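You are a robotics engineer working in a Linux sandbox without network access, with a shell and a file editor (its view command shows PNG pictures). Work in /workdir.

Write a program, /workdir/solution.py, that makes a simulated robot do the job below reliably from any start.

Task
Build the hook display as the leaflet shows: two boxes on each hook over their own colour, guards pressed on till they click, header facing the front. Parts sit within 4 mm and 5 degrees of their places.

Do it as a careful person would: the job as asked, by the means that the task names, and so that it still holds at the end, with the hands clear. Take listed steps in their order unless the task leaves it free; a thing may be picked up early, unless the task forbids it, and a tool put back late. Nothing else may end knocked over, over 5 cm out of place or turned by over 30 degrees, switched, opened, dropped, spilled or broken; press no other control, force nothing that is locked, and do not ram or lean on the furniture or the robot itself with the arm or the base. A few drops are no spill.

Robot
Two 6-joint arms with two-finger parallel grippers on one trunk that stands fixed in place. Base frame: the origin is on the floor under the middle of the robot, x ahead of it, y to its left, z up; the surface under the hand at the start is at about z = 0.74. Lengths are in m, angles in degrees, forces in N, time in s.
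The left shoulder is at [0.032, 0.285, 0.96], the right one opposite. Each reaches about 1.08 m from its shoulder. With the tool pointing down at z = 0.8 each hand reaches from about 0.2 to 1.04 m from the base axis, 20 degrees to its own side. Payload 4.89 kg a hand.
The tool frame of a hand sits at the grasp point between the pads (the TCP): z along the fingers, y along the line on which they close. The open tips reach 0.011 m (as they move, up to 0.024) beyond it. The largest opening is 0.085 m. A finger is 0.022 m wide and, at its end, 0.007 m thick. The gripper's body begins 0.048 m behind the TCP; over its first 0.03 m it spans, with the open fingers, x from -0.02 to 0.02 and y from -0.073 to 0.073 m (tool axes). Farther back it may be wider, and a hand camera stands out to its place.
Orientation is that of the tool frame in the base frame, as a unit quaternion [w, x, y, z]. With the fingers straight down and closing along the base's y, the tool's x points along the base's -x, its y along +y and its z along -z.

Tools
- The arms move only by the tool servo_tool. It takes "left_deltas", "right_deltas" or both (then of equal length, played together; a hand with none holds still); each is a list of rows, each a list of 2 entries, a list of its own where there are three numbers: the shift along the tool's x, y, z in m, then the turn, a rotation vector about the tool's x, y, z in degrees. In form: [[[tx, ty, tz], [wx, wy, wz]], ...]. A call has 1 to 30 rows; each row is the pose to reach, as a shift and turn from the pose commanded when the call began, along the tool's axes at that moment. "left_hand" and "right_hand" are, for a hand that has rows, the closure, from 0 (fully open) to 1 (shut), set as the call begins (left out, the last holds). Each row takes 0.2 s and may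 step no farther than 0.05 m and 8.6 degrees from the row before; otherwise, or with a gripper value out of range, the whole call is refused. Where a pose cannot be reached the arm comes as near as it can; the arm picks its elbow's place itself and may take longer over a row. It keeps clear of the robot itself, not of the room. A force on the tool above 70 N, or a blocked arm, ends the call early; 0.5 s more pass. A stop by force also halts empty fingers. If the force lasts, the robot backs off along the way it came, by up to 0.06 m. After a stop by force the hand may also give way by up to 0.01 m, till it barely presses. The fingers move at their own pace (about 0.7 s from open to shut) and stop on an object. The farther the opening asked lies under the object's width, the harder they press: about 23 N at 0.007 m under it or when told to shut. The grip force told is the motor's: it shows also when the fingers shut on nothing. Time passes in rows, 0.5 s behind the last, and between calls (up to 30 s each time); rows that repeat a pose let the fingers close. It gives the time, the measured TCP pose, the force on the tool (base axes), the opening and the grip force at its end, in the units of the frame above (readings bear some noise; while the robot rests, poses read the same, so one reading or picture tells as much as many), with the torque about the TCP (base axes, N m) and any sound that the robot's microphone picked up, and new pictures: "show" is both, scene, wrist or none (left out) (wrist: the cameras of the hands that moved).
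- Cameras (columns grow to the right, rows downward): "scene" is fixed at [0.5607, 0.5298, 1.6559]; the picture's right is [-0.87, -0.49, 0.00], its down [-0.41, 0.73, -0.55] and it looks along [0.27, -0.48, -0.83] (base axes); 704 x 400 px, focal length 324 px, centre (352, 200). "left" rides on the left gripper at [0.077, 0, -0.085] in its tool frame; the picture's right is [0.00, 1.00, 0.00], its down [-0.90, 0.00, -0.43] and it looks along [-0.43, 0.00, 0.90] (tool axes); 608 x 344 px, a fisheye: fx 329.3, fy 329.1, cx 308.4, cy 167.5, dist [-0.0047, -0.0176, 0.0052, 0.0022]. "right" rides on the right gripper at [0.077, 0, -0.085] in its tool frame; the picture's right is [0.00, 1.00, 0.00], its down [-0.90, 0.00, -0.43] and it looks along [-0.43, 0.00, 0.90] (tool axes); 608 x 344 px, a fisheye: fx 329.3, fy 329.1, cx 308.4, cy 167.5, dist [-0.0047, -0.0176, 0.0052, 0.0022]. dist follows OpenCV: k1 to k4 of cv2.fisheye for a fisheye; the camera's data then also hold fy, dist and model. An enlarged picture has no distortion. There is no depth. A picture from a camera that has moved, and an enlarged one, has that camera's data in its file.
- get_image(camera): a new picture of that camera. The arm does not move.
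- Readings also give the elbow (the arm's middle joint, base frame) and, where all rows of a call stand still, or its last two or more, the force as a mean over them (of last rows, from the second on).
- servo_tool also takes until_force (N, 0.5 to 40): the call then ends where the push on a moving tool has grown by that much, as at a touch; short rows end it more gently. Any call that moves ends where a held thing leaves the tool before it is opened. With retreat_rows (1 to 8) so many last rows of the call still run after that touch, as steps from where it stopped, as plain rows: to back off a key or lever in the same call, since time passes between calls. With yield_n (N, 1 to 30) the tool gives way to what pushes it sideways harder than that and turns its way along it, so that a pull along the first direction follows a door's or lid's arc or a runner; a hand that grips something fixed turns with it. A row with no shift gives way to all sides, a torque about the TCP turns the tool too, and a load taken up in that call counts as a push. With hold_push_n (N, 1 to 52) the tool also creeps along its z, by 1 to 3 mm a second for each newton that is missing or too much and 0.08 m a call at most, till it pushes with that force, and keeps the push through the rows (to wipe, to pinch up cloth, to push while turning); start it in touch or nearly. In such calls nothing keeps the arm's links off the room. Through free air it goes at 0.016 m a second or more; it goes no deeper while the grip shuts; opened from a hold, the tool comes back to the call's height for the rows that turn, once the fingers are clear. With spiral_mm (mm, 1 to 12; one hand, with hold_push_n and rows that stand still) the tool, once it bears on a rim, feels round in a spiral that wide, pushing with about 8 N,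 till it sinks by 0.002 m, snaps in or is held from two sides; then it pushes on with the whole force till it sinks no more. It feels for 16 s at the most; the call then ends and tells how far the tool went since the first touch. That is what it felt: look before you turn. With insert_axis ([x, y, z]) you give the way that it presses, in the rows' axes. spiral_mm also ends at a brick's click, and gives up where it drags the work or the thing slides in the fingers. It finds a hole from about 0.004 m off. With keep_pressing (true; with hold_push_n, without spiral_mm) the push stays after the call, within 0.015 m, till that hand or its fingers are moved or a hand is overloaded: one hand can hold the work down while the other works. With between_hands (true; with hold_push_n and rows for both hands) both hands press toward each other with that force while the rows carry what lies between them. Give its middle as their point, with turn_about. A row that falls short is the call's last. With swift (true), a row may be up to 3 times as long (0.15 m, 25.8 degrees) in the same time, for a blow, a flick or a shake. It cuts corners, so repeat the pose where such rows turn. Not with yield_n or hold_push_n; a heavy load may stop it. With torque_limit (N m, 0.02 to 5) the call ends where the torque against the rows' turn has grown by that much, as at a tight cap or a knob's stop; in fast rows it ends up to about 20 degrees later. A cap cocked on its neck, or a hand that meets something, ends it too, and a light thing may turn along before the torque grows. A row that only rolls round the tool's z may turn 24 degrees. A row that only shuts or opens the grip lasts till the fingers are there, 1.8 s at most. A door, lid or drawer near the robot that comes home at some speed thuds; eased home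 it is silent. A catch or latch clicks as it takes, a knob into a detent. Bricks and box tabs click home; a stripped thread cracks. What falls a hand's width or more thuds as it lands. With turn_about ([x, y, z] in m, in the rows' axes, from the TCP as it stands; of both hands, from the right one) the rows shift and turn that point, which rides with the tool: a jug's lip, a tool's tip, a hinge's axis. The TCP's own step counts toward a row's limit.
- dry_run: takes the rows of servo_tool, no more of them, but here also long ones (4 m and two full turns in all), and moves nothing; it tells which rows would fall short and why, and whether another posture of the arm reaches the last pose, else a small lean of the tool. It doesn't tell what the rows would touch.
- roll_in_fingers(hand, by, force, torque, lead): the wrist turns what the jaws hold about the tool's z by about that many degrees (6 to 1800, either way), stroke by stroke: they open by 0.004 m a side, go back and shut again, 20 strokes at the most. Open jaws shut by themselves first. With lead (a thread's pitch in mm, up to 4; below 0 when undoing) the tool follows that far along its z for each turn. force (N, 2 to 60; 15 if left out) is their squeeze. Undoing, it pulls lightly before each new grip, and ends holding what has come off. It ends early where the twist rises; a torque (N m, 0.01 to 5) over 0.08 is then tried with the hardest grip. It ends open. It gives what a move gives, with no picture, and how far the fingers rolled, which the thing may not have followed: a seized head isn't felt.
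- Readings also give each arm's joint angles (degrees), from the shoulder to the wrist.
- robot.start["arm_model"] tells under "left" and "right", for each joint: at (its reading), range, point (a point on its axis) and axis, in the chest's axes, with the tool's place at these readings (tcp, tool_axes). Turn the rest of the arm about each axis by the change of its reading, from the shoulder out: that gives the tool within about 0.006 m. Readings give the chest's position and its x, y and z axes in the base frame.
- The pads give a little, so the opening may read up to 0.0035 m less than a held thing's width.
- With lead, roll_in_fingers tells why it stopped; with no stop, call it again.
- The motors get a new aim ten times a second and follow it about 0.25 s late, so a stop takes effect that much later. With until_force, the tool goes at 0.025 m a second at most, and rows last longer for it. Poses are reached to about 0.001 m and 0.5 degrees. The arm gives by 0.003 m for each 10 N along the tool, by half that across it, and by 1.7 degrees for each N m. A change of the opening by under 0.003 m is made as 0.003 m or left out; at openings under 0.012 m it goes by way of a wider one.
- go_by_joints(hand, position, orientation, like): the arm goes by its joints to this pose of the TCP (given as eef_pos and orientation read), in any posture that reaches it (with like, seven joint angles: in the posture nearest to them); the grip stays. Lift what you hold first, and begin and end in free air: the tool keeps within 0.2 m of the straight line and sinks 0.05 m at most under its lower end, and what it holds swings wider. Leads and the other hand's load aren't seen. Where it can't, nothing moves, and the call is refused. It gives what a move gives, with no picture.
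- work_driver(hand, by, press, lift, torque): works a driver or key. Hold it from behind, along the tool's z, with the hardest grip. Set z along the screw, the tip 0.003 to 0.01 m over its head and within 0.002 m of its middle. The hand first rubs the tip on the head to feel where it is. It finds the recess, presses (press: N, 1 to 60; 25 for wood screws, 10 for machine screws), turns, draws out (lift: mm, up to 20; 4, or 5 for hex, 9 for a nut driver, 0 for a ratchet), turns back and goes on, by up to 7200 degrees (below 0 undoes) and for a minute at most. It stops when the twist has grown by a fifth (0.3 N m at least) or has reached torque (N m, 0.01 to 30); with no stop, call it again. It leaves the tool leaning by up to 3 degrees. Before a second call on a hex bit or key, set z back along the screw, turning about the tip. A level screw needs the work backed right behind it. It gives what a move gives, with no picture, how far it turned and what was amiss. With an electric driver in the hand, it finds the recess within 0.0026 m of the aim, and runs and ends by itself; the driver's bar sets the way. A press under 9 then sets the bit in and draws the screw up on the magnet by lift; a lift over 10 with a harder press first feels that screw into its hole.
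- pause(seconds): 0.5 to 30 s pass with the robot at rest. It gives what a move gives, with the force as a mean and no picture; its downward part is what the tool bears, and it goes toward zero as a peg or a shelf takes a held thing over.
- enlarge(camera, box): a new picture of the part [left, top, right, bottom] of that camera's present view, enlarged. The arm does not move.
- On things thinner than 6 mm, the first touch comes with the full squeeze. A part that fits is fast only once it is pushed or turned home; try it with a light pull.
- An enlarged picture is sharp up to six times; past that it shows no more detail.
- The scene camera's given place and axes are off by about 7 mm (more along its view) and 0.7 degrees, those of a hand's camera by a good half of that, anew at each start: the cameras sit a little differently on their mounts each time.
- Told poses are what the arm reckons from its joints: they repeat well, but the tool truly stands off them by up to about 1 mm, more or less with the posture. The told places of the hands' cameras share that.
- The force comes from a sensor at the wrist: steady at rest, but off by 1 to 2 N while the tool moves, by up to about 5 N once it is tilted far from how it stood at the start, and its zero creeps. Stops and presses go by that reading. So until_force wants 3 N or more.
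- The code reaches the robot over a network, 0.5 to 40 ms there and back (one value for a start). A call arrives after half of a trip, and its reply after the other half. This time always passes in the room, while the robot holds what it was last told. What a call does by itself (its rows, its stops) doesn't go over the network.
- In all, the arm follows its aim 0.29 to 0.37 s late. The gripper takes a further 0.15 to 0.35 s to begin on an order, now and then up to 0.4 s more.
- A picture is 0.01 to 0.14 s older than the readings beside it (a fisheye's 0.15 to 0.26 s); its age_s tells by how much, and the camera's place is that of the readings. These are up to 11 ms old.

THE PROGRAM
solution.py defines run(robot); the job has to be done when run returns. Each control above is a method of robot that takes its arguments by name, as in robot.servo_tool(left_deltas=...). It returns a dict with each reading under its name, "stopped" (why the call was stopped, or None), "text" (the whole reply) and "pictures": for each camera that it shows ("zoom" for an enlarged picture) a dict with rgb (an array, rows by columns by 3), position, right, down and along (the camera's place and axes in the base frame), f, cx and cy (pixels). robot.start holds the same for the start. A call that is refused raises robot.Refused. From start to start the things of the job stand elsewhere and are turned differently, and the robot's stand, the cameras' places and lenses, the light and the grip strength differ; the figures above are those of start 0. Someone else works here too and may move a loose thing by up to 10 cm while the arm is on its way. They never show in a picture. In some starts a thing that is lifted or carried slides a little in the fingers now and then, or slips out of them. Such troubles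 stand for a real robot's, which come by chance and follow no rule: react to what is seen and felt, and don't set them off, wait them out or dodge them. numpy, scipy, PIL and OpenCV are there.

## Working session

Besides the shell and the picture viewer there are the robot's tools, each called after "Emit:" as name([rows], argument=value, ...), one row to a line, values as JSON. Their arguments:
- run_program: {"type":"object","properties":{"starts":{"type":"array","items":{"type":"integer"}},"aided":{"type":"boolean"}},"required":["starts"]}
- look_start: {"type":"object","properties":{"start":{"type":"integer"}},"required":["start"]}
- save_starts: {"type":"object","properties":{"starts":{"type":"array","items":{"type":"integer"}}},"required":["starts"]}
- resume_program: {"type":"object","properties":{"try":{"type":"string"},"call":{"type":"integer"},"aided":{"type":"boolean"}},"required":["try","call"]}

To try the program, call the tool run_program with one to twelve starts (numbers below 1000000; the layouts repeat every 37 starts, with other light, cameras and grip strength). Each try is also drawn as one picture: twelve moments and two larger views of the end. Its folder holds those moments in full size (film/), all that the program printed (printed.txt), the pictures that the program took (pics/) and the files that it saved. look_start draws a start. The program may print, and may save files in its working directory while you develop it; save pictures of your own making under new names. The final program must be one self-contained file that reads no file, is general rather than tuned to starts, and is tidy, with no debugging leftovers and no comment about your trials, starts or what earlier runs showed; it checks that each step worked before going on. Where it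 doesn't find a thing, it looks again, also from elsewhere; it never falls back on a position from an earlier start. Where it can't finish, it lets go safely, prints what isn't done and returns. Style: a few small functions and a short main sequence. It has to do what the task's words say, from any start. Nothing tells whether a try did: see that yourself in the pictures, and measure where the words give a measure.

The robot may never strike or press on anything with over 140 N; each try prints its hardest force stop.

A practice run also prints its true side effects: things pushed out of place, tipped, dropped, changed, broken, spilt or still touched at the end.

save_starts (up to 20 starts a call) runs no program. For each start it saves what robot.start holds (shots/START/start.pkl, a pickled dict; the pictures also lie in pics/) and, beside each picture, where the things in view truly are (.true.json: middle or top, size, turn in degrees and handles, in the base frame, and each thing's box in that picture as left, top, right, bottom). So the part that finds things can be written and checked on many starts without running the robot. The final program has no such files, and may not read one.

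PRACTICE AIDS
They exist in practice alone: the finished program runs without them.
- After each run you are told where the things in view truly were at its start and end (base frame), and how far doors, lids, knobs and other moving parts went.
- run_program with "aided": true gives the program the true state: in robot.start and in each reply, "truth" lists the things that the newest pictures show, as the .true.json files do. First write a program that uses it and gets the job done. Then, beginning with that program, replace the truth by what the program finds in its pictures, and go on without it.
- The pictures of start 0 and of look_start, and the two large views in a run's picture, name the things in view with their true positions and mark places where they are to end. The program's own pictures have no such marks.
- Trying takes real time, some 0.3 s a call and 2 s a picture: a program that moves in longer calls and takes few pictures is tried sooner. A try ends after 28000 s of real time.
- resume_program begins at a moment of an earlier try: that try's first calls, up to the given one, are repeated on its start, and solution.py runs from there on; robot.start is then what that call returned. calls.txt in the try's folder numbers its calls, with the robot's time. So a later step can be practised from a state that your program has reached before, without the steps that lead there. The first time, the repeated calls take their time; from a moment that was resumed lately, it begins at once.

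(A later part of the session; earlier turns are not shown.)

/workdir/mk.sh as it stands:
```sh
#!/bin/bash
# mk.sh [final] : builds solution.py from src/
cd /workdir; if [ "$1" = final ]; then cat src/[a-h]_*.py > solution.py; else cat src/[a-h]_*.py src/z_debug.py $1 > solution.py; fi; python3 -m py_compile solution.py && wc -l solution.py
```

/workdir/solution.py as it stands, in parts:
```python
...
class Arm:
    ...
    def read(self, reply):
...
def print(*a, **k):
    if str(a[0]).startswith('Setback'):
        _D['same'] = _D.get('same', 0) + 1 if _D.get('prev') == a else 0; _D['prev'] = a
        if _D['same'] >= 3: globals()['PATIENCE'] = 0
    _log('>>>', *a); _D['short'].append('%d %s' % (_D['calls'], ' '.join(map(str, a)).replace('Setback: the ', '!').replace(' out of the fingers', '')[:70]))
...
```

```bash
cd /workdir; awk '$1>=125 && $1<=175' runs/034_start23/log.txt | cut -c1-170; echo; awk '$1>=315 && $1<=440' runs/034_start57/log.txt | cut -c1-150 | grep -v "find\|near" | head -90
```

```text
127 265s    refit panel [126, 127] q 0.90 ok [-0.6  0.2 -0. ] [-0.  -0.1  0. ] E [0.1 0.5 0.3] tilt 1
127 265s    refit hook [126, 127] q 0.91 ok [-0.3 -0.8 -0.7] [ 0.1 -0.3  0. ] E [ 0.2 -0.3  0.7] tilt 92
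127 265s CHECK hook over red [ 0.9 -0.9 -1. ] 0.5 deg done
127 265s PICK teal box left grip 0 cost 1.8 [781.1 151.1 787. ]
130 271s    refit teal box [130] q 0.92 ok [-0.3 -0.2 -0.4] [ 0.1 -0.5  0. ] E [-0.2 -0.1 -0.4] tilt 0
135 279s    gap 49.1 force [-0.2  0.1 -0.4]
140 288s    refit panel [139, 140] q 0.94 ok [ 0.3 -0.1  0. ] [ 0.   0.2 -0.1] E [0.4 0.4 0.3] tilt 1
140 288s    refit teal box [139, 140] q 0.79 ok [ 1.3  0.6 -1.2] [-0.1 -0.1 -2.4] E [ 1.5  0.8 -1.7] tilt 1
142 294s    open left [862.2 -72.7 803.1] [-0.1  2.1  2.9]
146 297s    refit panel [145, 146] q 0.79 ok [0.2 0.3 0. ] [-0.   0.1  0.1] E [0.6 0.7 1.3] tilt 1
146 297s    refit teal box [145, 146] q 0.27 FAILED [0. 0. 0.] [ 0. -0.  0.] E [27.2  1.5  3.1] tilt 2
146 297s    refit teal box [145, 146] q 0.70 ok [-27.2  -0.7  -4. ] [ 0.1 -1.2 -0.5] E [ 0.1  0.8 -0.8] tilt 2
146 297s CHECK rear teal box [-26.1  -0.   -0.6] 1.2 deg NOT DONE
146 297s >>> amiss rear teal box [-26.1  -0.   -0.6] 1.2
146 297s REHANG rear teal box right grip 10
153 316s    refit panel [152, 153] q 0.88 ok [-0.8 -0.6 -0. ] [ 0.  -0.2 -0.1] E [-0.3  0.1  1.3] tilt 1
153 316s    refit teal box [152, 153] q 0.85 ok [ 0.5 -0.2  0.4] [-0.2  0.8  0.2] E [-0.2  0.1 -0.6] tilt 2
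158 325s    open right [861.1 -74.1 802. ] [ 1.1  0.4 -0.8]
162 329s    refit panel [161, 162] q 0.79 ok [ 0.2 -0.3  0. ] [ 0.   0.  -0.3] E [-0.1 -0.2  1.3] tilt 1
162 329s    refit teal box [161, 162] q 0.84 ok [-1.1  0.1 -1.8] [-0.2 -0.3 -0.2] E [ 0.4 -0.3  0.3] tilt 2
162 329s CHECK rear teal box [-0.5 -0.5  0.1] 0.3 deg done
162 329s PICK yellow box right grip 0 cost 1.8 [ 765.5 -571.5  787.1]
165 336s    refit yellow box [165] q 0.91 ok [-2.5 -0.  -0.5] [ 0.  -0.5 -0.2] E [ 1.  -0.5 -0.5] tilt 0
170 344s    gap 49.1 force [ 0.6 -0.5 -0.6]
174 350s    refit panel [173, 174] q 0.91 ok [-0.3  1.3 -0. ] [-0.   0.   0.3] E [-0.4  1.1  1.3] tilt 1
174 350s    refit yellow box [173, 174] q 0.77 ok [-0.9  0.7  0.3] [-0.2  0.3  0. ] E [-0.4  0.3 -0.4] tilt 1

316 624s    refit panel [315, 316] q 0.93 ok [-0.  -0.1  0. ] [-0.  -0.   0.1] E [-0.1 -0.6  0.9] tilt 1
316 624s    refit guard [315, 316] q 0.71 ok [-0.6 -0.5 -0.1] [-0.  -0.1 -0.1] E [ 0.4 -1.   0.8] tilt 91
317 625s      at [-0.1 -0.2  0.3] [-0.6  0.5  0.8] [ 787.4 -176.9  883. ]
321 634s    backstop left 102 [1.7 0.  1.6]
322 636s    heard:  snap
322 636s      at [-6.   0.1  1.2] [-18.8  -0.6   3.5] [ 814.5 -176.4  884.6]
322 636s    open right [ 814.5 -176.4  884.6] [-18.8  -0.6   3.5]
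324 639s    open left None [ 2.2 -0.5  0.5]
328 643s    refit panel [327, 328] q 0.91 ok [-0.3  0.2 -0. ] [ 0.  -0.2  0. ] E [-0.4 -0.4  0.9] tilt 1
328 643s    refit guard [327, 328] q 0.82 ok [-0.3  0.3  0.2] [-0.1 -0.1 -0.1] E [-0.2 -0.2 -0.1] tilt 92
328 643s CHECK guard over red [0.2 0.3 0.3] 0.2 deg done
328 643s PICK header left grip 56 cost 1.6 [937.4 197.4 768. ]
331 651s    refit header [331] q 0.44 FAILED [0. 0. 0.] [-0.  0.  0.] E [ 0.4 -0.6 -0. ] tilt 0
331 651s >>> Setback: the header is not where it was.
331 651s RECOVER
348 689s INSPECT
358 710s    refit panel [351, 353, 356, 358] q 0.86 ok [ 0.8 -0.6  0. ] [ 0.   0.  -0.2] E [ 0.4 -0.6  0.9] tilt 1
358 710s    refit guard [351, 353, 356, 358] q 0.96 ok [ 0.3 -0.3  0.4] [ 0.  -0.1  0.4] E [ 0.6 -0.4  0.3] tilt 92
358 710s CHECK guard over red [0.6 0.  0. ] 0.3 deg done
358 710s    refit guard [351, 353, 356, 358] q 0.95 ok [0.2 0.  0.6] [-0.1 -0.4  0.3] E [ 0.8 -0.1  0. ] tilt 92
358 710s CHECK guard over yellow [0.7 0.1 0. ] 1.0 deg done
358 710s    refit guard [351, 353, 356, 358] q 0.96 ok [-0.3 -0.3  0.6] [-0.2  0.6 -0.3] E [0.5 0.2 0.1] tilt 92
358 710s CHECK guard over teal [0.6 0.1 0.3] 0.7 deg done
358 710s    refit red box [351, 353, 356, 358] q 0.86 ok [-2.7 -0.4  0.2] [-0.   0.1  0.3] E [ 0.6 -0.3 -0.4] tilt 2
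358 710s CHECK front red box [0.7 0.1 0.3] 0.3 deg done
358 710s    refit yellow box [351, 353, 356, 358] q 0.81 ok [-3.7 -0.1  1.4] [ 0.2  0.2 -0.1] E [ 0.6 -0.1 -0.3] tilt 2
358 710s CHECK front yellow box [-0.7 -0.   0.8] 0.4 deg done
358 710s    refit teal box [351, 353, 356, 358] q 0.85 ok [-5.7 -0.3  0. ] [-0.   0.3 -0. ] E [-0.1  0.1 -0.2] tilt 2
358 710s CHECK front teal box [-3.2 -0.1  0.7] 0.3 deg NOT DONE
358 710s >>> amiss front teal box [-3.2 -0.1  0.7] 0.3
358 710s    refit red box [351, 353, 356, 358] q 0.80 ok [-2.5 -0.1  0.4] [0.  0.6 0.2] E [-0.3 -0.2  0.4] tilt 2
358 710s CHECK rear red box [1.5 0.1 0.4] 0.3 deg done
358 710s    refit yellow box [351, 353, 356, 358] q 0.71 ok [-5.  -0.2 -0.2] [-0.3  1.6  0.3] E [-0.6 -0.1  0.1] tilt 2
358 710s CHECK rear yellow box [-2.  -0.   0.4] 1.8 deg done
358 710s    refit teal box [351, 353, 356, 358] q 0.86 ok [-7.6 -0.2  0.6] [ 0.1  0.5 -0.2] E [-0.   0.2  0.4] tilt 2
358 710s CHECK rear teal box [-4.4 -0.1  0.6] 0.4 deg NOT DONE
358 710s >>> amiss rear teal box [-4.4 -0.1  0.6] 0.4
370 749s    lacking []
370 749s REHANG rear teal box right grip 30
375 761s    refit panel [374, 375] q 0.91 ok [-0.6 -0.2 -0. ] [ 0.   0.  -0.3] E [-0.2 -0.8  0.9] tilt 1
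375 761s    refit teal box [374, 375] q 0.93 ok [ 0.2 -0.6 -0.3] [-1.  -0.1  0.2] E [-0.1 -0.5  0.1] tilt 2
381 771s    open right [859.7 -23.6 801.3] [0.  1.1 0.8]
385 774s    refit panel [384, 385] q 0.92 ok [-0.   0.2 -0. ] [ 0.  0. -0.] E [-0.2 -0.6  0.9] tilt 1
385 774s    refit teal box [384, 385] q 0.90 ok [-0.2 -0.5 -1. ] [-0.4  0.1  0. ] E [0.  0.1 0.2] tilt 2
385 774s CHECK rear teal box [ 0.9 -0.4  0.3] 0.3 deg done
385 774s REHANG front teal box right grip 30
390 780s    refit panel [389, 390] q 0.84 ok [-0.  -0.3 -0. ] [-0.   0.   0.1] E [-0.3 -0.9  0.9] tilt 1
390 780s    refit teal box [389, 390] q 0.77 ok [-1.  -0.1 -0.5] [-0.1 -0.2  0.1] E [ 0.5 -0.1 -0.6] tilt 2
396 789s    open right [834.7 -23.5 800.3] [0.5 0.9 0.1]
400 793s    refit panel [399, 400] q 0.89 ok [0.2 0.1 0. ] [-0. -0. -0.] E [-0.1 -0.8  0.9] tilt 1
400 793s    refit teal box [399, 400] q 0.76 ok [-0.7 -1.  -0.8] [-0.8  0.5 -0.2] E [ 0.7 -0.5 -0.6] tilt 1
400 793s CHECK front teal box [-0.3 -0.7  0.2] 0.8 deg done
400 793s PICK header left grip 63 cost 1.6 [937.6 197.2 768. ]
403 798s    refit header [403] q 0.89 ok [-0.1 -1.1 -0.1] [-0.1 -0.  -0.1] E [ 0.5 -1.9 -0.1] tilt 0
409 807s    gap 4.0 force [ 3.  -1.9 -0.4]
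415 822s    refit panel [414, 415] q 0.89 ok [0.7 0.3 0. ] [-0.   0.2  0.1] E [ 0.6 -0.5  0.9] tilt 1
415 822s    refit header [414, 415] q 0.70 ok [0.5 0.9 1. ] [ 0.1  0.2 -0. ] E [ 0.2 -0.2  0.7] tilt 1
417 825s    open left [ 885.  -100.3  921.6] [ 2.3 -3.3  3. ]
421 829s    refit panel [420, 421] q 0.92 ok [0.2 0.3 0. ] [-0.  0.  0.] E [ 0.8 -0.2  0.9] tilt 1
421 829s    refit header [420, 421] q 0.92 ok [-1.4 -0.  -0. ] [ 0.2 -0.1 -0.1] E [0.5 0.  0.6] tilt 1
421 829s CHECK header [-0.7  0.2  0.2] 0.5 deg done
421 829s INSPECT
432 855s    refit panel [424, 426, 430, 432] q 0.83 ok [-0.7 -0.7 -0. ] [-0.  -0.3  0.1] E [ 0.1 -0.9  0.9] tilt 1
432 855s    refit header [424, 426, 430, 432] q 0.91 ok [ 1.   0.4 -0.3] [-0.1 -0.1 -0. ] E [ 0.2 -0.3  0.2] tilt 1
432 855s CHECK header [ 0.3  0.5 -0.2] 0.6 deg done
432 855s    refit guard [424, 426, 430, 432] q 0.95 ok [-0.   0.2 -0.4] [0.1 0.2 0.1] E [ 0.4 -0.6 -0.1] tilt 92
432 855s CHECK guard over red [0.2 0.2 0.1] 0.3 deg done
432 855s    refit guard [424, 426, 430, 432] q 0.96 ok [-0.   0.2 -0.4] [-0.1 -0.1  0.4] E [ 0.5 -0.3 -0.4] tilt 92
432 855s CHECK guard over yellow [0.3 0.3 0.1] 0.6 deg done
432 855s    refit guard [424, 426, 430, 432] q 0.95 ok [ 0.3  0.1 -0.4] [-0.1 -0.1 -0.2] E [ 0.4 -0.1 -0.4] tilt 92
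432 855s CHECK guard over teal [ 0.1  0.2 -0.1] 0.8 deg done
432 855s    refit red box [424, 426, 430, 432] q 0.83 ok [-0.5  0.1 -0.3] [0.1 0.1 0. ] E [-0.  -0.5 -0.7] tilt 2
432 855s CHECK front red box [ 0.1  0.2 -0. ] 0.2 deg done
432 855s    refit yellow box [424, 426, 430, 432] q 0.80 ok [-0.4  0.2 -0.5] [ 0.1 -0.   0.1] E [-0.1 -0.4 -0.8] tilt 2
432 855s CHECK front yellow box [-1.1  0.1  0.3] 0.3 deg done
432 855s    refit teal box [424, 426, 430, 432] q 0.86 ok [-2.2  0.7  0.2] [ 0.6 -0.3  0.1] E [ 0.3 -0.1 -0.5] tilt 2
432 855s CHECK front teal box [-2.4 -0.   0.5] 0.2 deg done
432 855s    refit red box [424, 426, 430, 432] q 0.83 ok [-1.8  0.1 -0.2] [ 0.2 -0.   0. ] E [-0.3 -0.4  0.1] tilt 2
432 855s CHECK rear red box [-0.3  0.2  0.2] 0.3 deg done
432 855s    refit yellow box [424, 426, 430, 432] q 0.73 ok [-2.2  0.2 -0.5] [ 0.2 -0.3  0.2] E [-1.  -0.3 -0.4] tilt 2
432 855s CHECK rear yellow box [-4.2  0.2 -0. ] 1.6 deg NOT DONE
432 855s >>> amiss rear yellow box [-4.2  0.2 -0. ] 1.6
432 855s    refit teal box [424, 426, 430, 432] q 0.84 ok [-1.4  0.3 -0.1] [ 0.4  0.5 -0.4] E [-0.6 -0.1  0.1] tilt 2
432 855s CHECK rear teal box [-0.6 -0.1  0.3] 0.6 deg done
432 855s REHANG rear yellow box right grip 30
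438 873s    refit panel [437, 438] q 0.87 ok [ 0.3 -0.1  0. ] [ 0.  -0.1 -0. ] E [ 0.4 -0.9  0.9] tilt 1
438 873s    refit yellow box [437, 438] q 0.84 ok [0.2 0.1 0.4] [-0.  -0.2 -0.6] E [-0.5 -0.3 -0.1] tilt 2
```

View /workdir/runs/034_start20/film.png

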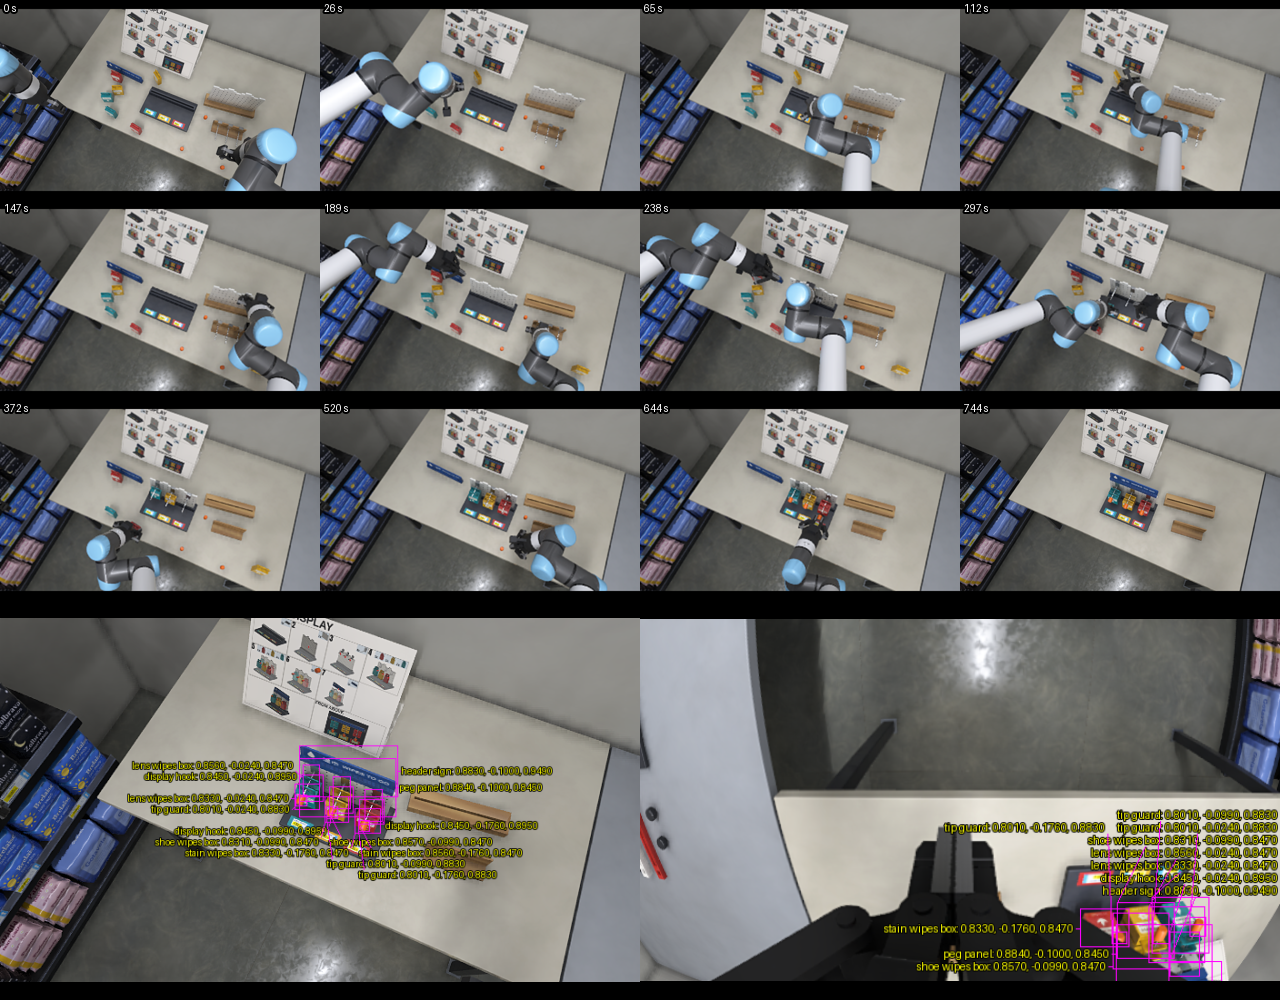

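```bash
cd /workdir && python3 - <<'E'
import glob,re
for f in sorted(glob.glob('src/[a-h]_*.py')):
    s=open(f).read()
    s=s.strip('\n')+'\n'
    if not f.startswith('src/a_'):
        s='\n\n'+s
    open(f,'w').write(s)
E
./mk.sh final && awk 'length>130' solution.py | wc -l; grep -n "_log\|_D\b\|truth\|pickle\|open(" solution.py; python3 - <<'E'
import re
s=open('/workdir/solution.py').read()
print(len(re.findall(r'\n\n\n\n',s)))
for m in re.finditer(r'\n.*\n\n*# -----.*\n',s): print(repr(m.group(0)[-120:]))
E
python3 -m pyflakes solution.py 2>&1 | head; grep -n "#" solution.py | grep -v "# ---" | head -20; cp solution.py final_035.py
```

```text
1965 solution.py
0
0
'\n    """A step did not work."""\n\n\n# ---------------------------------------------------------------- geometry\n'
'e * norm(points - eye, axis=1) > 1.2 * MM\n\n\n# ---------------------------------------------------------------- the arms\n'
' margin / 2) if margin > 0.005 else None\n\n\n# ---------------------------------------------------------------- the parts\n'
'self.kind.points[self.kind.part >= 0][:40])\n\n\n# ---------------------------------------------------------------- seeing\n'
'ravel(), np.zeros(x.size)], 1) * MM)\n\n\n# ---------------------------------------------------------------- the workplace\n'
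'\n        return gone\n\n\n# ---------------------------------------------------------------- taking stock\n'
'ld.lost if world.lacks(thing.kind)]\n\n\n# ---------------------------------------------------------------- choosing grips\n'
'\n    return None\n\n\n# ---------------------------------------------------------------- handling\n'
'\n            let_go(arm)\n\n\n# ---------------------------------------------------------------- the leaflet\n'
'e] for stage in stages)), [])\n\n\n# ---------------------------------------------------------------- checking the display\n'
'\n    search_table(world, views)\n\n\n# ---------------------------------------------------------------- building\n'
python3.13: No module named pyflakes
478:#            hue (degrees), saturation, brightness
```

Emit:
run_program(starts=[25,26,27,28,29,30])

```text
start 25: the program ran to its end; ended at 694 s after 358 calls; force stops 0; side effects: none; picture: runs/035_start25/film.png
truly, at the start (base frame, m): peg panel middle [1.011, -0.266, 0.835], turned -93.0 degrees; header sign middle [0.951, 0.062, 0.768], turned 87.0 degrees; display hook middle [0.859, -0.37, 0.779], turned -124.0 degrees; lens wipes box middle [0.647, 0.185, 0.787], turned -105.0 degrees; lens wipes box middle [0.807, 0.328, 0.787], turned -154.0 degrees; display hook middle [0.831, -0.411, 0.779], turned -124.0 degrees; shoe wipes box middle [0.69, 0.275, 0.787], turned -118.0 degrees; shoe wipes box middle [0.818, 0.115, 0.787], turned -127.0 degrees; display hook middle [0.804, -0.453, 0.779], turned -124.0 degrees; stain wipes box middle [0.677, -0.026, 0.787], turned -105.0 degrees; stain wipes box middle [0.787, 0.224, 0.787], turned -91.0 degrees; tip guard middle [0.672, -0.299, 0.75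], turned 15.0 degrees; tip guard middle [0.702, -0.362, 0.75], turned -123.0 degrees; tip guard middle [0.751, -0.316, 0.75], turned -174.0 degrees
truly, at the end (base frame, m): peg panel middle [0.834, -0.1, 0.845], turned -90.0 degrees; header sign middle [0.833, -0.1, 0.949], turned -90.0 degrees; display hook middle [0.795, -0.023, 0.895], turned -90.0 degrees; lens wipes box middle [0.805, -0.023, 0.847], turned -90.0 degrees; lens wipes box middle [0.783, -0.023, 0.847], turned -90.0 degrees; display hook middle [0.795, -0.099, 0.895], turned -90.0 degrees; shoe wipes box middle [0.781, -0.099, 0.847], turned -90.0 degrees; shoe wipes box middle [0.806, -0.099, 0.847], turned -90.0 degrees; display hook middle [0.795, -0.175, 0.895], turned -90.0 degrees; stain wipes box middle [0.805, -0.175, 0.847], turned -90.0 degrees; stain wipes box middle [0.781, -0.175, 0.847], turned -90.0 degrees; tip guard middle [0.751, -0.099, 0.883], turned 92.0 degrees; tip guard middle [0.751, -0.175, 0.883], turned -90.0 degrees; tip guard middle [0.751, -0.023, 0.883], turned -87.0 degrees
The display is built.

start 26: the program ran to its end; ended at 740 s after 386 calls; force stops 0; side effects: none; picture: runs/035_start26/film.png
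truly, at the start (base frame, m): peg panel middle [1.014, -0.44, 0.835], turned -82.0 degrees; header sign middle [0.956, 0.19, 0.768], turned -34.0 degrees; display hook middle [0.886, -0.405, 0.779], turned -108.0 degrees; lens wipes box middle [0.769, 0.087, 0.787], turned -88.0 degrees; lens wipes box middle [0.803, 0.227, 0.787], turned -116.0 degrees; display hook middle [0.87, -0.452, 0.779], turned -108.0 degrees; shoe wipes box middle [0.709, 0.241, 0.787], turned -67.0 degrees; shoe wipes box middle [0.957, 0.025, 0.787], turned -55.0 degrees; display hook middle [0.855, -0.5, 0.779], turned -108.0 degrees; stain wipes box middle [0.839, 0.041, 0.787], turned -77.0 degrees; stain wipes box middle [0.891, 0.055, 0.787], turned -74.0 degrees; tip guard middle [0.776, -0.328, 0.75], turned -81.0 degrees; tip guard middle [0.696, -0.354, 0.75], turned -103.0 degrees; tip guard middle [0.812, -0.394, 0.75], turned -66.0 degrees; display foot middle [0.795, -0.15, 0.763], turned -90.0 degrees; hook rest middle [0.897, -0.461, 0.768], turned -108.0 degrees
truly, at the end (base frame, m): peg panel middle [0.834, -0.15, 0.845], turned -90.0 degrees; header sign middle [0.833, -0.15, 0.949], turned -90.0 degrees; display hook middle [0.795, -0.073, 0.895], turned -90.0 degrees; lens wipes box middle [0.805, -0.073, 0.847], turned -90.0 degrees; lens wipes box middle [0.782, -0.073, 0.847], turned -90.0 degrees; display hook middle [0.795, -0.15, 0.895], turned -90.0 degrees; shoe wipes box middle [0.807, -0.15, 0.847], turned -90.0 degrees; shoe wipes box middle [0.781, -0.15, 0.847], turned -90.0 degrees; display hook middle [0.795, -0.225, 0.895], turned -90.0 degrees; stain wipes box middle [0.785, -0.225, 0.847], turned -90.0 degrees; stain wipes box middle [0.808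, -0.225, 0.847], turned -90.0 degrees; tip guard middle [0.751, -0.073, 0.883], turned -91.0 degrees; tip guard middle [0.751, -0.15, 0.883], turned -90.0 degrees; tip guard middle [0.751, -0.225, 0.883], turned -92.0 degrees; night pad pack middle [0.547, 0.764, 0.85], turned -1.0 degrees; night pad pack middle [0.416, 0.764, 0.85], turned -1.0 degrees
The display is built.

start 27: the program ran to its end; ended at 812 s after 425 calls; force stops 0; side effects: none; picture: runs/035_start27/film.png
truly, at the start (base frame, m): peg panel middle [1.048, -0.398, 0.835], turned -101.0 degrees; header sign middle [0.99, -0.023, 0.768], turned -68.0 degrees; display hook middle [0.898, -0.394, 0.779], turned -89.0 degrees; lens wipes box middle [0.766, 0.042, 0.787], turned -68.0 degrees; lens wipes box middle [0.838, 0.22, 0.787], turned -57.0 degrees; display hook middle [0.899, -0.444, 0.779], turned -89.0 degrees; shoe wipes box middle [0.7, 0.246, 0.787], turned -112.0 degrees; shoe wipes box middle [0.88, 0.077, 0.787], turned -129.0 degrees; display hook middle [0.9, -0.494, 0.779], turned -89.0 degrees; stain wipes box middle [0.633, 0.053, 0.787], turned -88.0 degrees; stain wipes box middle [0.82, 0.123, 0.787], turned -91.0 degrees; tip guard middle [0.822, -0.342, 0.75], turned -74.0 degrees; tip guard middle [0.793, -0.467, 0.75], turned -143.0 degrees; tip guard middle [0.811, -0.418, 0.75], turned -48.0 degrees; display foot middle [0.795, -0.15, 0.763], turned -90.0 degrees
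truly, at the end (base frame, m): peg panel middle [0.834, -0.15, 0.845], turned -90.0 degrees; header sign middle [0.833, -0.149, 0.949], turned -90.0 degrees; display hook middle [0.795, -0.074, 0.895], turned -90.0 degrees; lens wipes box middle [0.805, -0.074, 0.847], turned -90.0 degrees; lens wipes box middle [0.782, -0.074, 0.847], turned -90.0 degrees; display hook middle [0.795, -0.149, 0.895], turned -90.0 degrees; shoe wipes box middle [0.782, -0.149, 0.847], turned -90.0 degrees; shoe wipes box middle [0.806, -0.149, 0.847], turned -90.0 degrees; display hook middle [0.795, -0.225, 0.895], turned -90.0 degrees; stain wipes box middle [0.806, -0.225, 0.847], turned -90.0 degrees; stain wipes box middle [0.783, -0.225, 0.847], turned -90.0 degrees; tip guard middle [0.751, -0.074, 0.883], turned -95.0 degrees; tip guard middle [0.751, -0.225, 0.883], turned -89.0 degrees; tip guard middle [0.751, -0.149, 0.883], turned -94.0 degrees; night pad pack middle [0.547, 0.764, 0.85], turned -1.0 degrees; night pad pack middle [0.416, 0.764, 0.85], turned -1.0 degrees
The header met resistance; lining it up again.
The header met resistance; lining it up again.
The display is built.

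start 28: the program ran to its end; ended at 1013 s after 482 calls; force stops 0; side effects: none; picture: runs/035_start28/film.png
truly, at the start (base frame, m): peg panel middle [1.013, -0.255, 0.835], turned -78.0 degrees; header sign middle [0.93, 0.33, 0.768], turned -83.0 degrees; display hook middle [0.863, -0.217, 0.779], turned -84.0 degrees; lens wipes box middle [0.758, 0.285, 0.787], turned -28.0 degrees; lens wipes box middle [0.821, 0.294, 0.787], turned -84.0 degrees; display hook middle [0.868, -0.267, 0.779], turned -84.0 degrees; shoe wipes box middle [0.813, 0.381, 0.787], turned -102.0 degrees; shoe wipes box middle [1.015, 0.13, 0.787], turned -121.0 degrees; display hook middle [0.874, -0.317, 0.779], turned -84.0 degrees; stain wipes box middle [0.809, 0.206, 0.787], turned -95.0 degrees; stain wipes box middle [1.009, 0.237, 0.787], turned -87.0 degrees; tip guard middle [0.712, -0.156, 0.75], turned -76.0 degrees; tip guard middle [0.768, -0.276, 0.75], turned -165.0 degrees; tip guard middle [0.737, -0.334, 0.75], turned -97.0 degrees; hook rest middle [0.896, -0.264, 0.768], turned -84.0 degrees
truly, at the end (base frame, m): peg panel middle [0.884, 0.0, 0.845], turned -90.0 degrees; header sign middle [0.883, 0.0, 0.949], turned -90.0 degrees; display hook middle [0.845, 0.077, 0.895], turned -90.0 degrees; lens wipes box middle [0.831, 0.077, 0.847], turned -90.0 degrees; lens wipes box middle [0.855, 0.077, 0.847], turned -90.0 degrees; display hook middle [0.845, 0.001, 0.895], turned -90.0 degrees; shoe wipes box middle [0.855, 0.001, 0.847], turned -90.0 degrees; shoe wipes box middle [0.832, 0.001, 0.847], turned -90.0 degrees; display hook middle [0.845, -0.075, 0.895], turned -90.0 degrees; stain wipes box middle [0.855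, -0.075, 0.847], turned -90.0 degrees; stain wipes box middle [0.832, -0.075, 0.847], turned -90.0 degrees; tip guard middle [0.801, 0.077, 0.883], turned -91.0 degrees; tip guard middle [0.801, 0.001, 0.883], turned -86.0 degrees; tip guard middle [0.801, -0.075, 0.883], turned -90.0 degrees
Setback: a teal box is not where it was.
Setback: the yellow box slipped out of the fingers.
Setback: the guard is not where it was.
The display is built.

start 29: the program ran to its end; ended at 934 s after 454 calls; force stops 0; side effects: none; picture: runs/035_start29/film.png
truly, at the start (base frame, m): peg panel middle [0.978, -0.305, 0.835], turned -110.0 degrees; header sign middle [0.969, 0.18, 0.768], turned 100.0 degrees; display hook middle [0.826, -0.305, 0.779], turned -102.0 degrees; lens wipes box middle [0.764, 0.211, 0.787], turned -115.0 degrees; lens wipes box middle [0.896, 0.348, 0.787], turned -57.0 degrees; display hook middle [0.815, -0.354, 0.779], turned -102.0 degrees; shoe wipes box middle [0.694, 0.31, 0.787], turned -71.0 degrees; shoe wipes box middle [0.885, 0.131, 0.787], turned -122.0 degrees; display hook middle [0.805, -0.403, 0.779], turned -102.0 degrees; stain wipes box middle [0.658, 0.098, 0.787], turned -114.0 degrees; stain wipes box middle [0.807, 0.134, 0.787], turned 155.0 degrees; tip guard middle [0.646, -0.152, 0.75], turned -90.0 degrees; tip guard middle [0.726, -0.214, 0.75], turned -55.0 degrees; tip guard middle [0.651, -0.248, 0.75], turned -61.0 degrees; hook rest middle [0.843, -0.359, 0.768], turned -102.0 degrees; display foot middle [0.795, -0.05, 0.763], turned -90.0 degrees
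truly, at the end (base frame, m): peg panel middle [0.834, -0.05, 0.845], turned -90.0 degrees; header sign middle [0.833, -0.05, 0.949], turned -90.0 degrees; display hook middle [0.795, 0.027, 0.895], turned -90.0 degrees; lens wipes box middle [0.808, 0.027, 0.847], turned -90.0 degrees; lens wipes box middle [0.783, 0.027, 0.847], turned -90.0 degrees; display hook middle [0.795, -0.049, 0.895], turned -90.0 degrees; shoe wipes box middle [0.807, -0.049, 0.847], turned -90.0 degrees; shoe wipes box middle [0.782, -0.049, 0.847], turned -90.0 degrees; display hook middle [0.795, -0.125, 0.895], turned -90.0 degrees; stain wipes box middle [0.805, -0.125, 0.847], turned -90.0 degrees; stain wipes box middle [0.782, -0.125, 0.847], turned -90.0 degrees; tip guard middle [0.751, 0.027, 0.883], turned -90.0 degrees; tip guard middle [0.751, -0.049, 0.883], turned -92.0 degrees; tip guard middle [0.751, -0.125, 0.883], turned -91.0 degrees
Setback: the teal box slipped out of the fingers.
Setback: the header slipped out of the fingers.
The display is built.

start 30: the program ran to its end; ended at 805 s after 413 calls; force stops 0; side effects: none; picture: runs/035_start30/film.png
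truly, at the start (base frame, m): peg panel middle [1.032, -0.27, 0.835], turned -100.0 degrees; header sign middle [0.979, 0.206, 0.768], turned 79.0 degrees; display hook middle [0.804, -0.241, 0.779], turned -59.0 degrees; lens wipes box middle [0.762, 0.281, 0.787], turned -117.0 degrees; lens wipes box middle [0.87, 0.375, 0.787], turned -65.0 degrees; display hook middle [0.83, -0.284, 0.779], turned -59.0 degrees; shoe wipes box middle [0.702, 0.341, 0.787], turned 123.0 degrees; shoe wipes box middle [0.896, 0.19, 0.787], turned -108.0 degrees; display hook middle [0.855, -0.327, 0.779], turned -59.0 degrees; stain wipes box middle [0.743, 0.203, 0.787], turned -123.0 degrees; stain wipes box middle [0.834, 0.189, 0.787], turned -86.0 degrees; tip guard middle [0.734, -0.203, 0.75], turned 81.0 degrees; tip guard middle [0.688, -0.182, 0.75], turned 45.0 degrees; tip guard middle [0.725, -0.242, 0.75], turned 179.0 degrees; hook rest middle [0.854, -0.27, 0.768], turned -59.0 degrees; display foot middle [0.845, 0.0, 0.763], turned -90.0 degrees
truly, at the end (base frame, m): peg panel middle [0.884, 0.0, 0.845], turned -90.0 degrees; header sign middle [0.883, 0.001, 0.949], turned -90.0 degrees; display hook middle [0.845, 0.077, 0.895], turned -90.0 degrees; lens wipes box middle [0.832, 0.077, 0.847], turned -90.0 degrees; lens wipes box middle [0.857, 0.077, 0.847], turned -90.0 degrees; display hook middle [0.845, 0.001, 0.895], turned -90.0 degrees; shoe wipes box middle [0.857, 0.001, 0.847], turned 90.0 degrees; shoe wipes box middle [0.833, 0.001, 0.847], turned -90.0 degrees; display hook middle [0.845, -0.075, 0.895], turned -90.0 degrees; stain wipes box middle [0.833, -0.075, 0.847], turned -90.0 degrees; stain wipes box middle [0.858, -0.075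, 0.847], turned -90.0 degrees; tip guard middle [0.801, 0.001, 0.883], turned 85.0 degrees; tip guard middle [0.801, 0.077, 0.883], turned 91.0 degrees; tip guard middle [0.801, -0.075, 0.883], turned -30.0 degrees
Setback: the guard is not where it was.
The display is built.
```

```bash
cd /workdir && cmp solution.py final_035.py && echo "solution.py = final_035.py"; ls runs | tail -8; ls runs/035_start28 runs/035_start28/film; for s in 25 26 27 28 29 30; do echo "== $s"; cat runs/035_start$s/printed.txt; done; grep -il "truly" -r runs/035_start28 --include=* | head
```

```text
solution.py = final_035.py
034_start23
034_start57
035_start25
035_start26
035_start27
035_start28
035_start29
035_start30
runs/035_start28:
calls.txt
film
film.png
pics
printed.txt
solution.py

runs/035_start28/film:
00_0s.png
01_61s.png
02_87s.png
03_137s.png
04_175s.png
05_249s.png
06_312s.png
07_437s.png
08_538s.png
09_747s.png
10_874s.png
11_1013s.png
== 25
The display is built.
== 26
The display is built.
== 27
The header met resistance; lining it up again.
The header met resistance; lining it up again.
The display is built.
== 28
Setback: a teal box is not where it was.
Setback: the yellow box slipped out of the fingers.
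Setback: the guard is not where it was.
The display is built.
== 29
Setback: the teal box slipped out of the fingers.
Setback: the header slipped out of the fingers.
The display is built.
== 30
Setback: the guard is not where it was.
The display is built.
```

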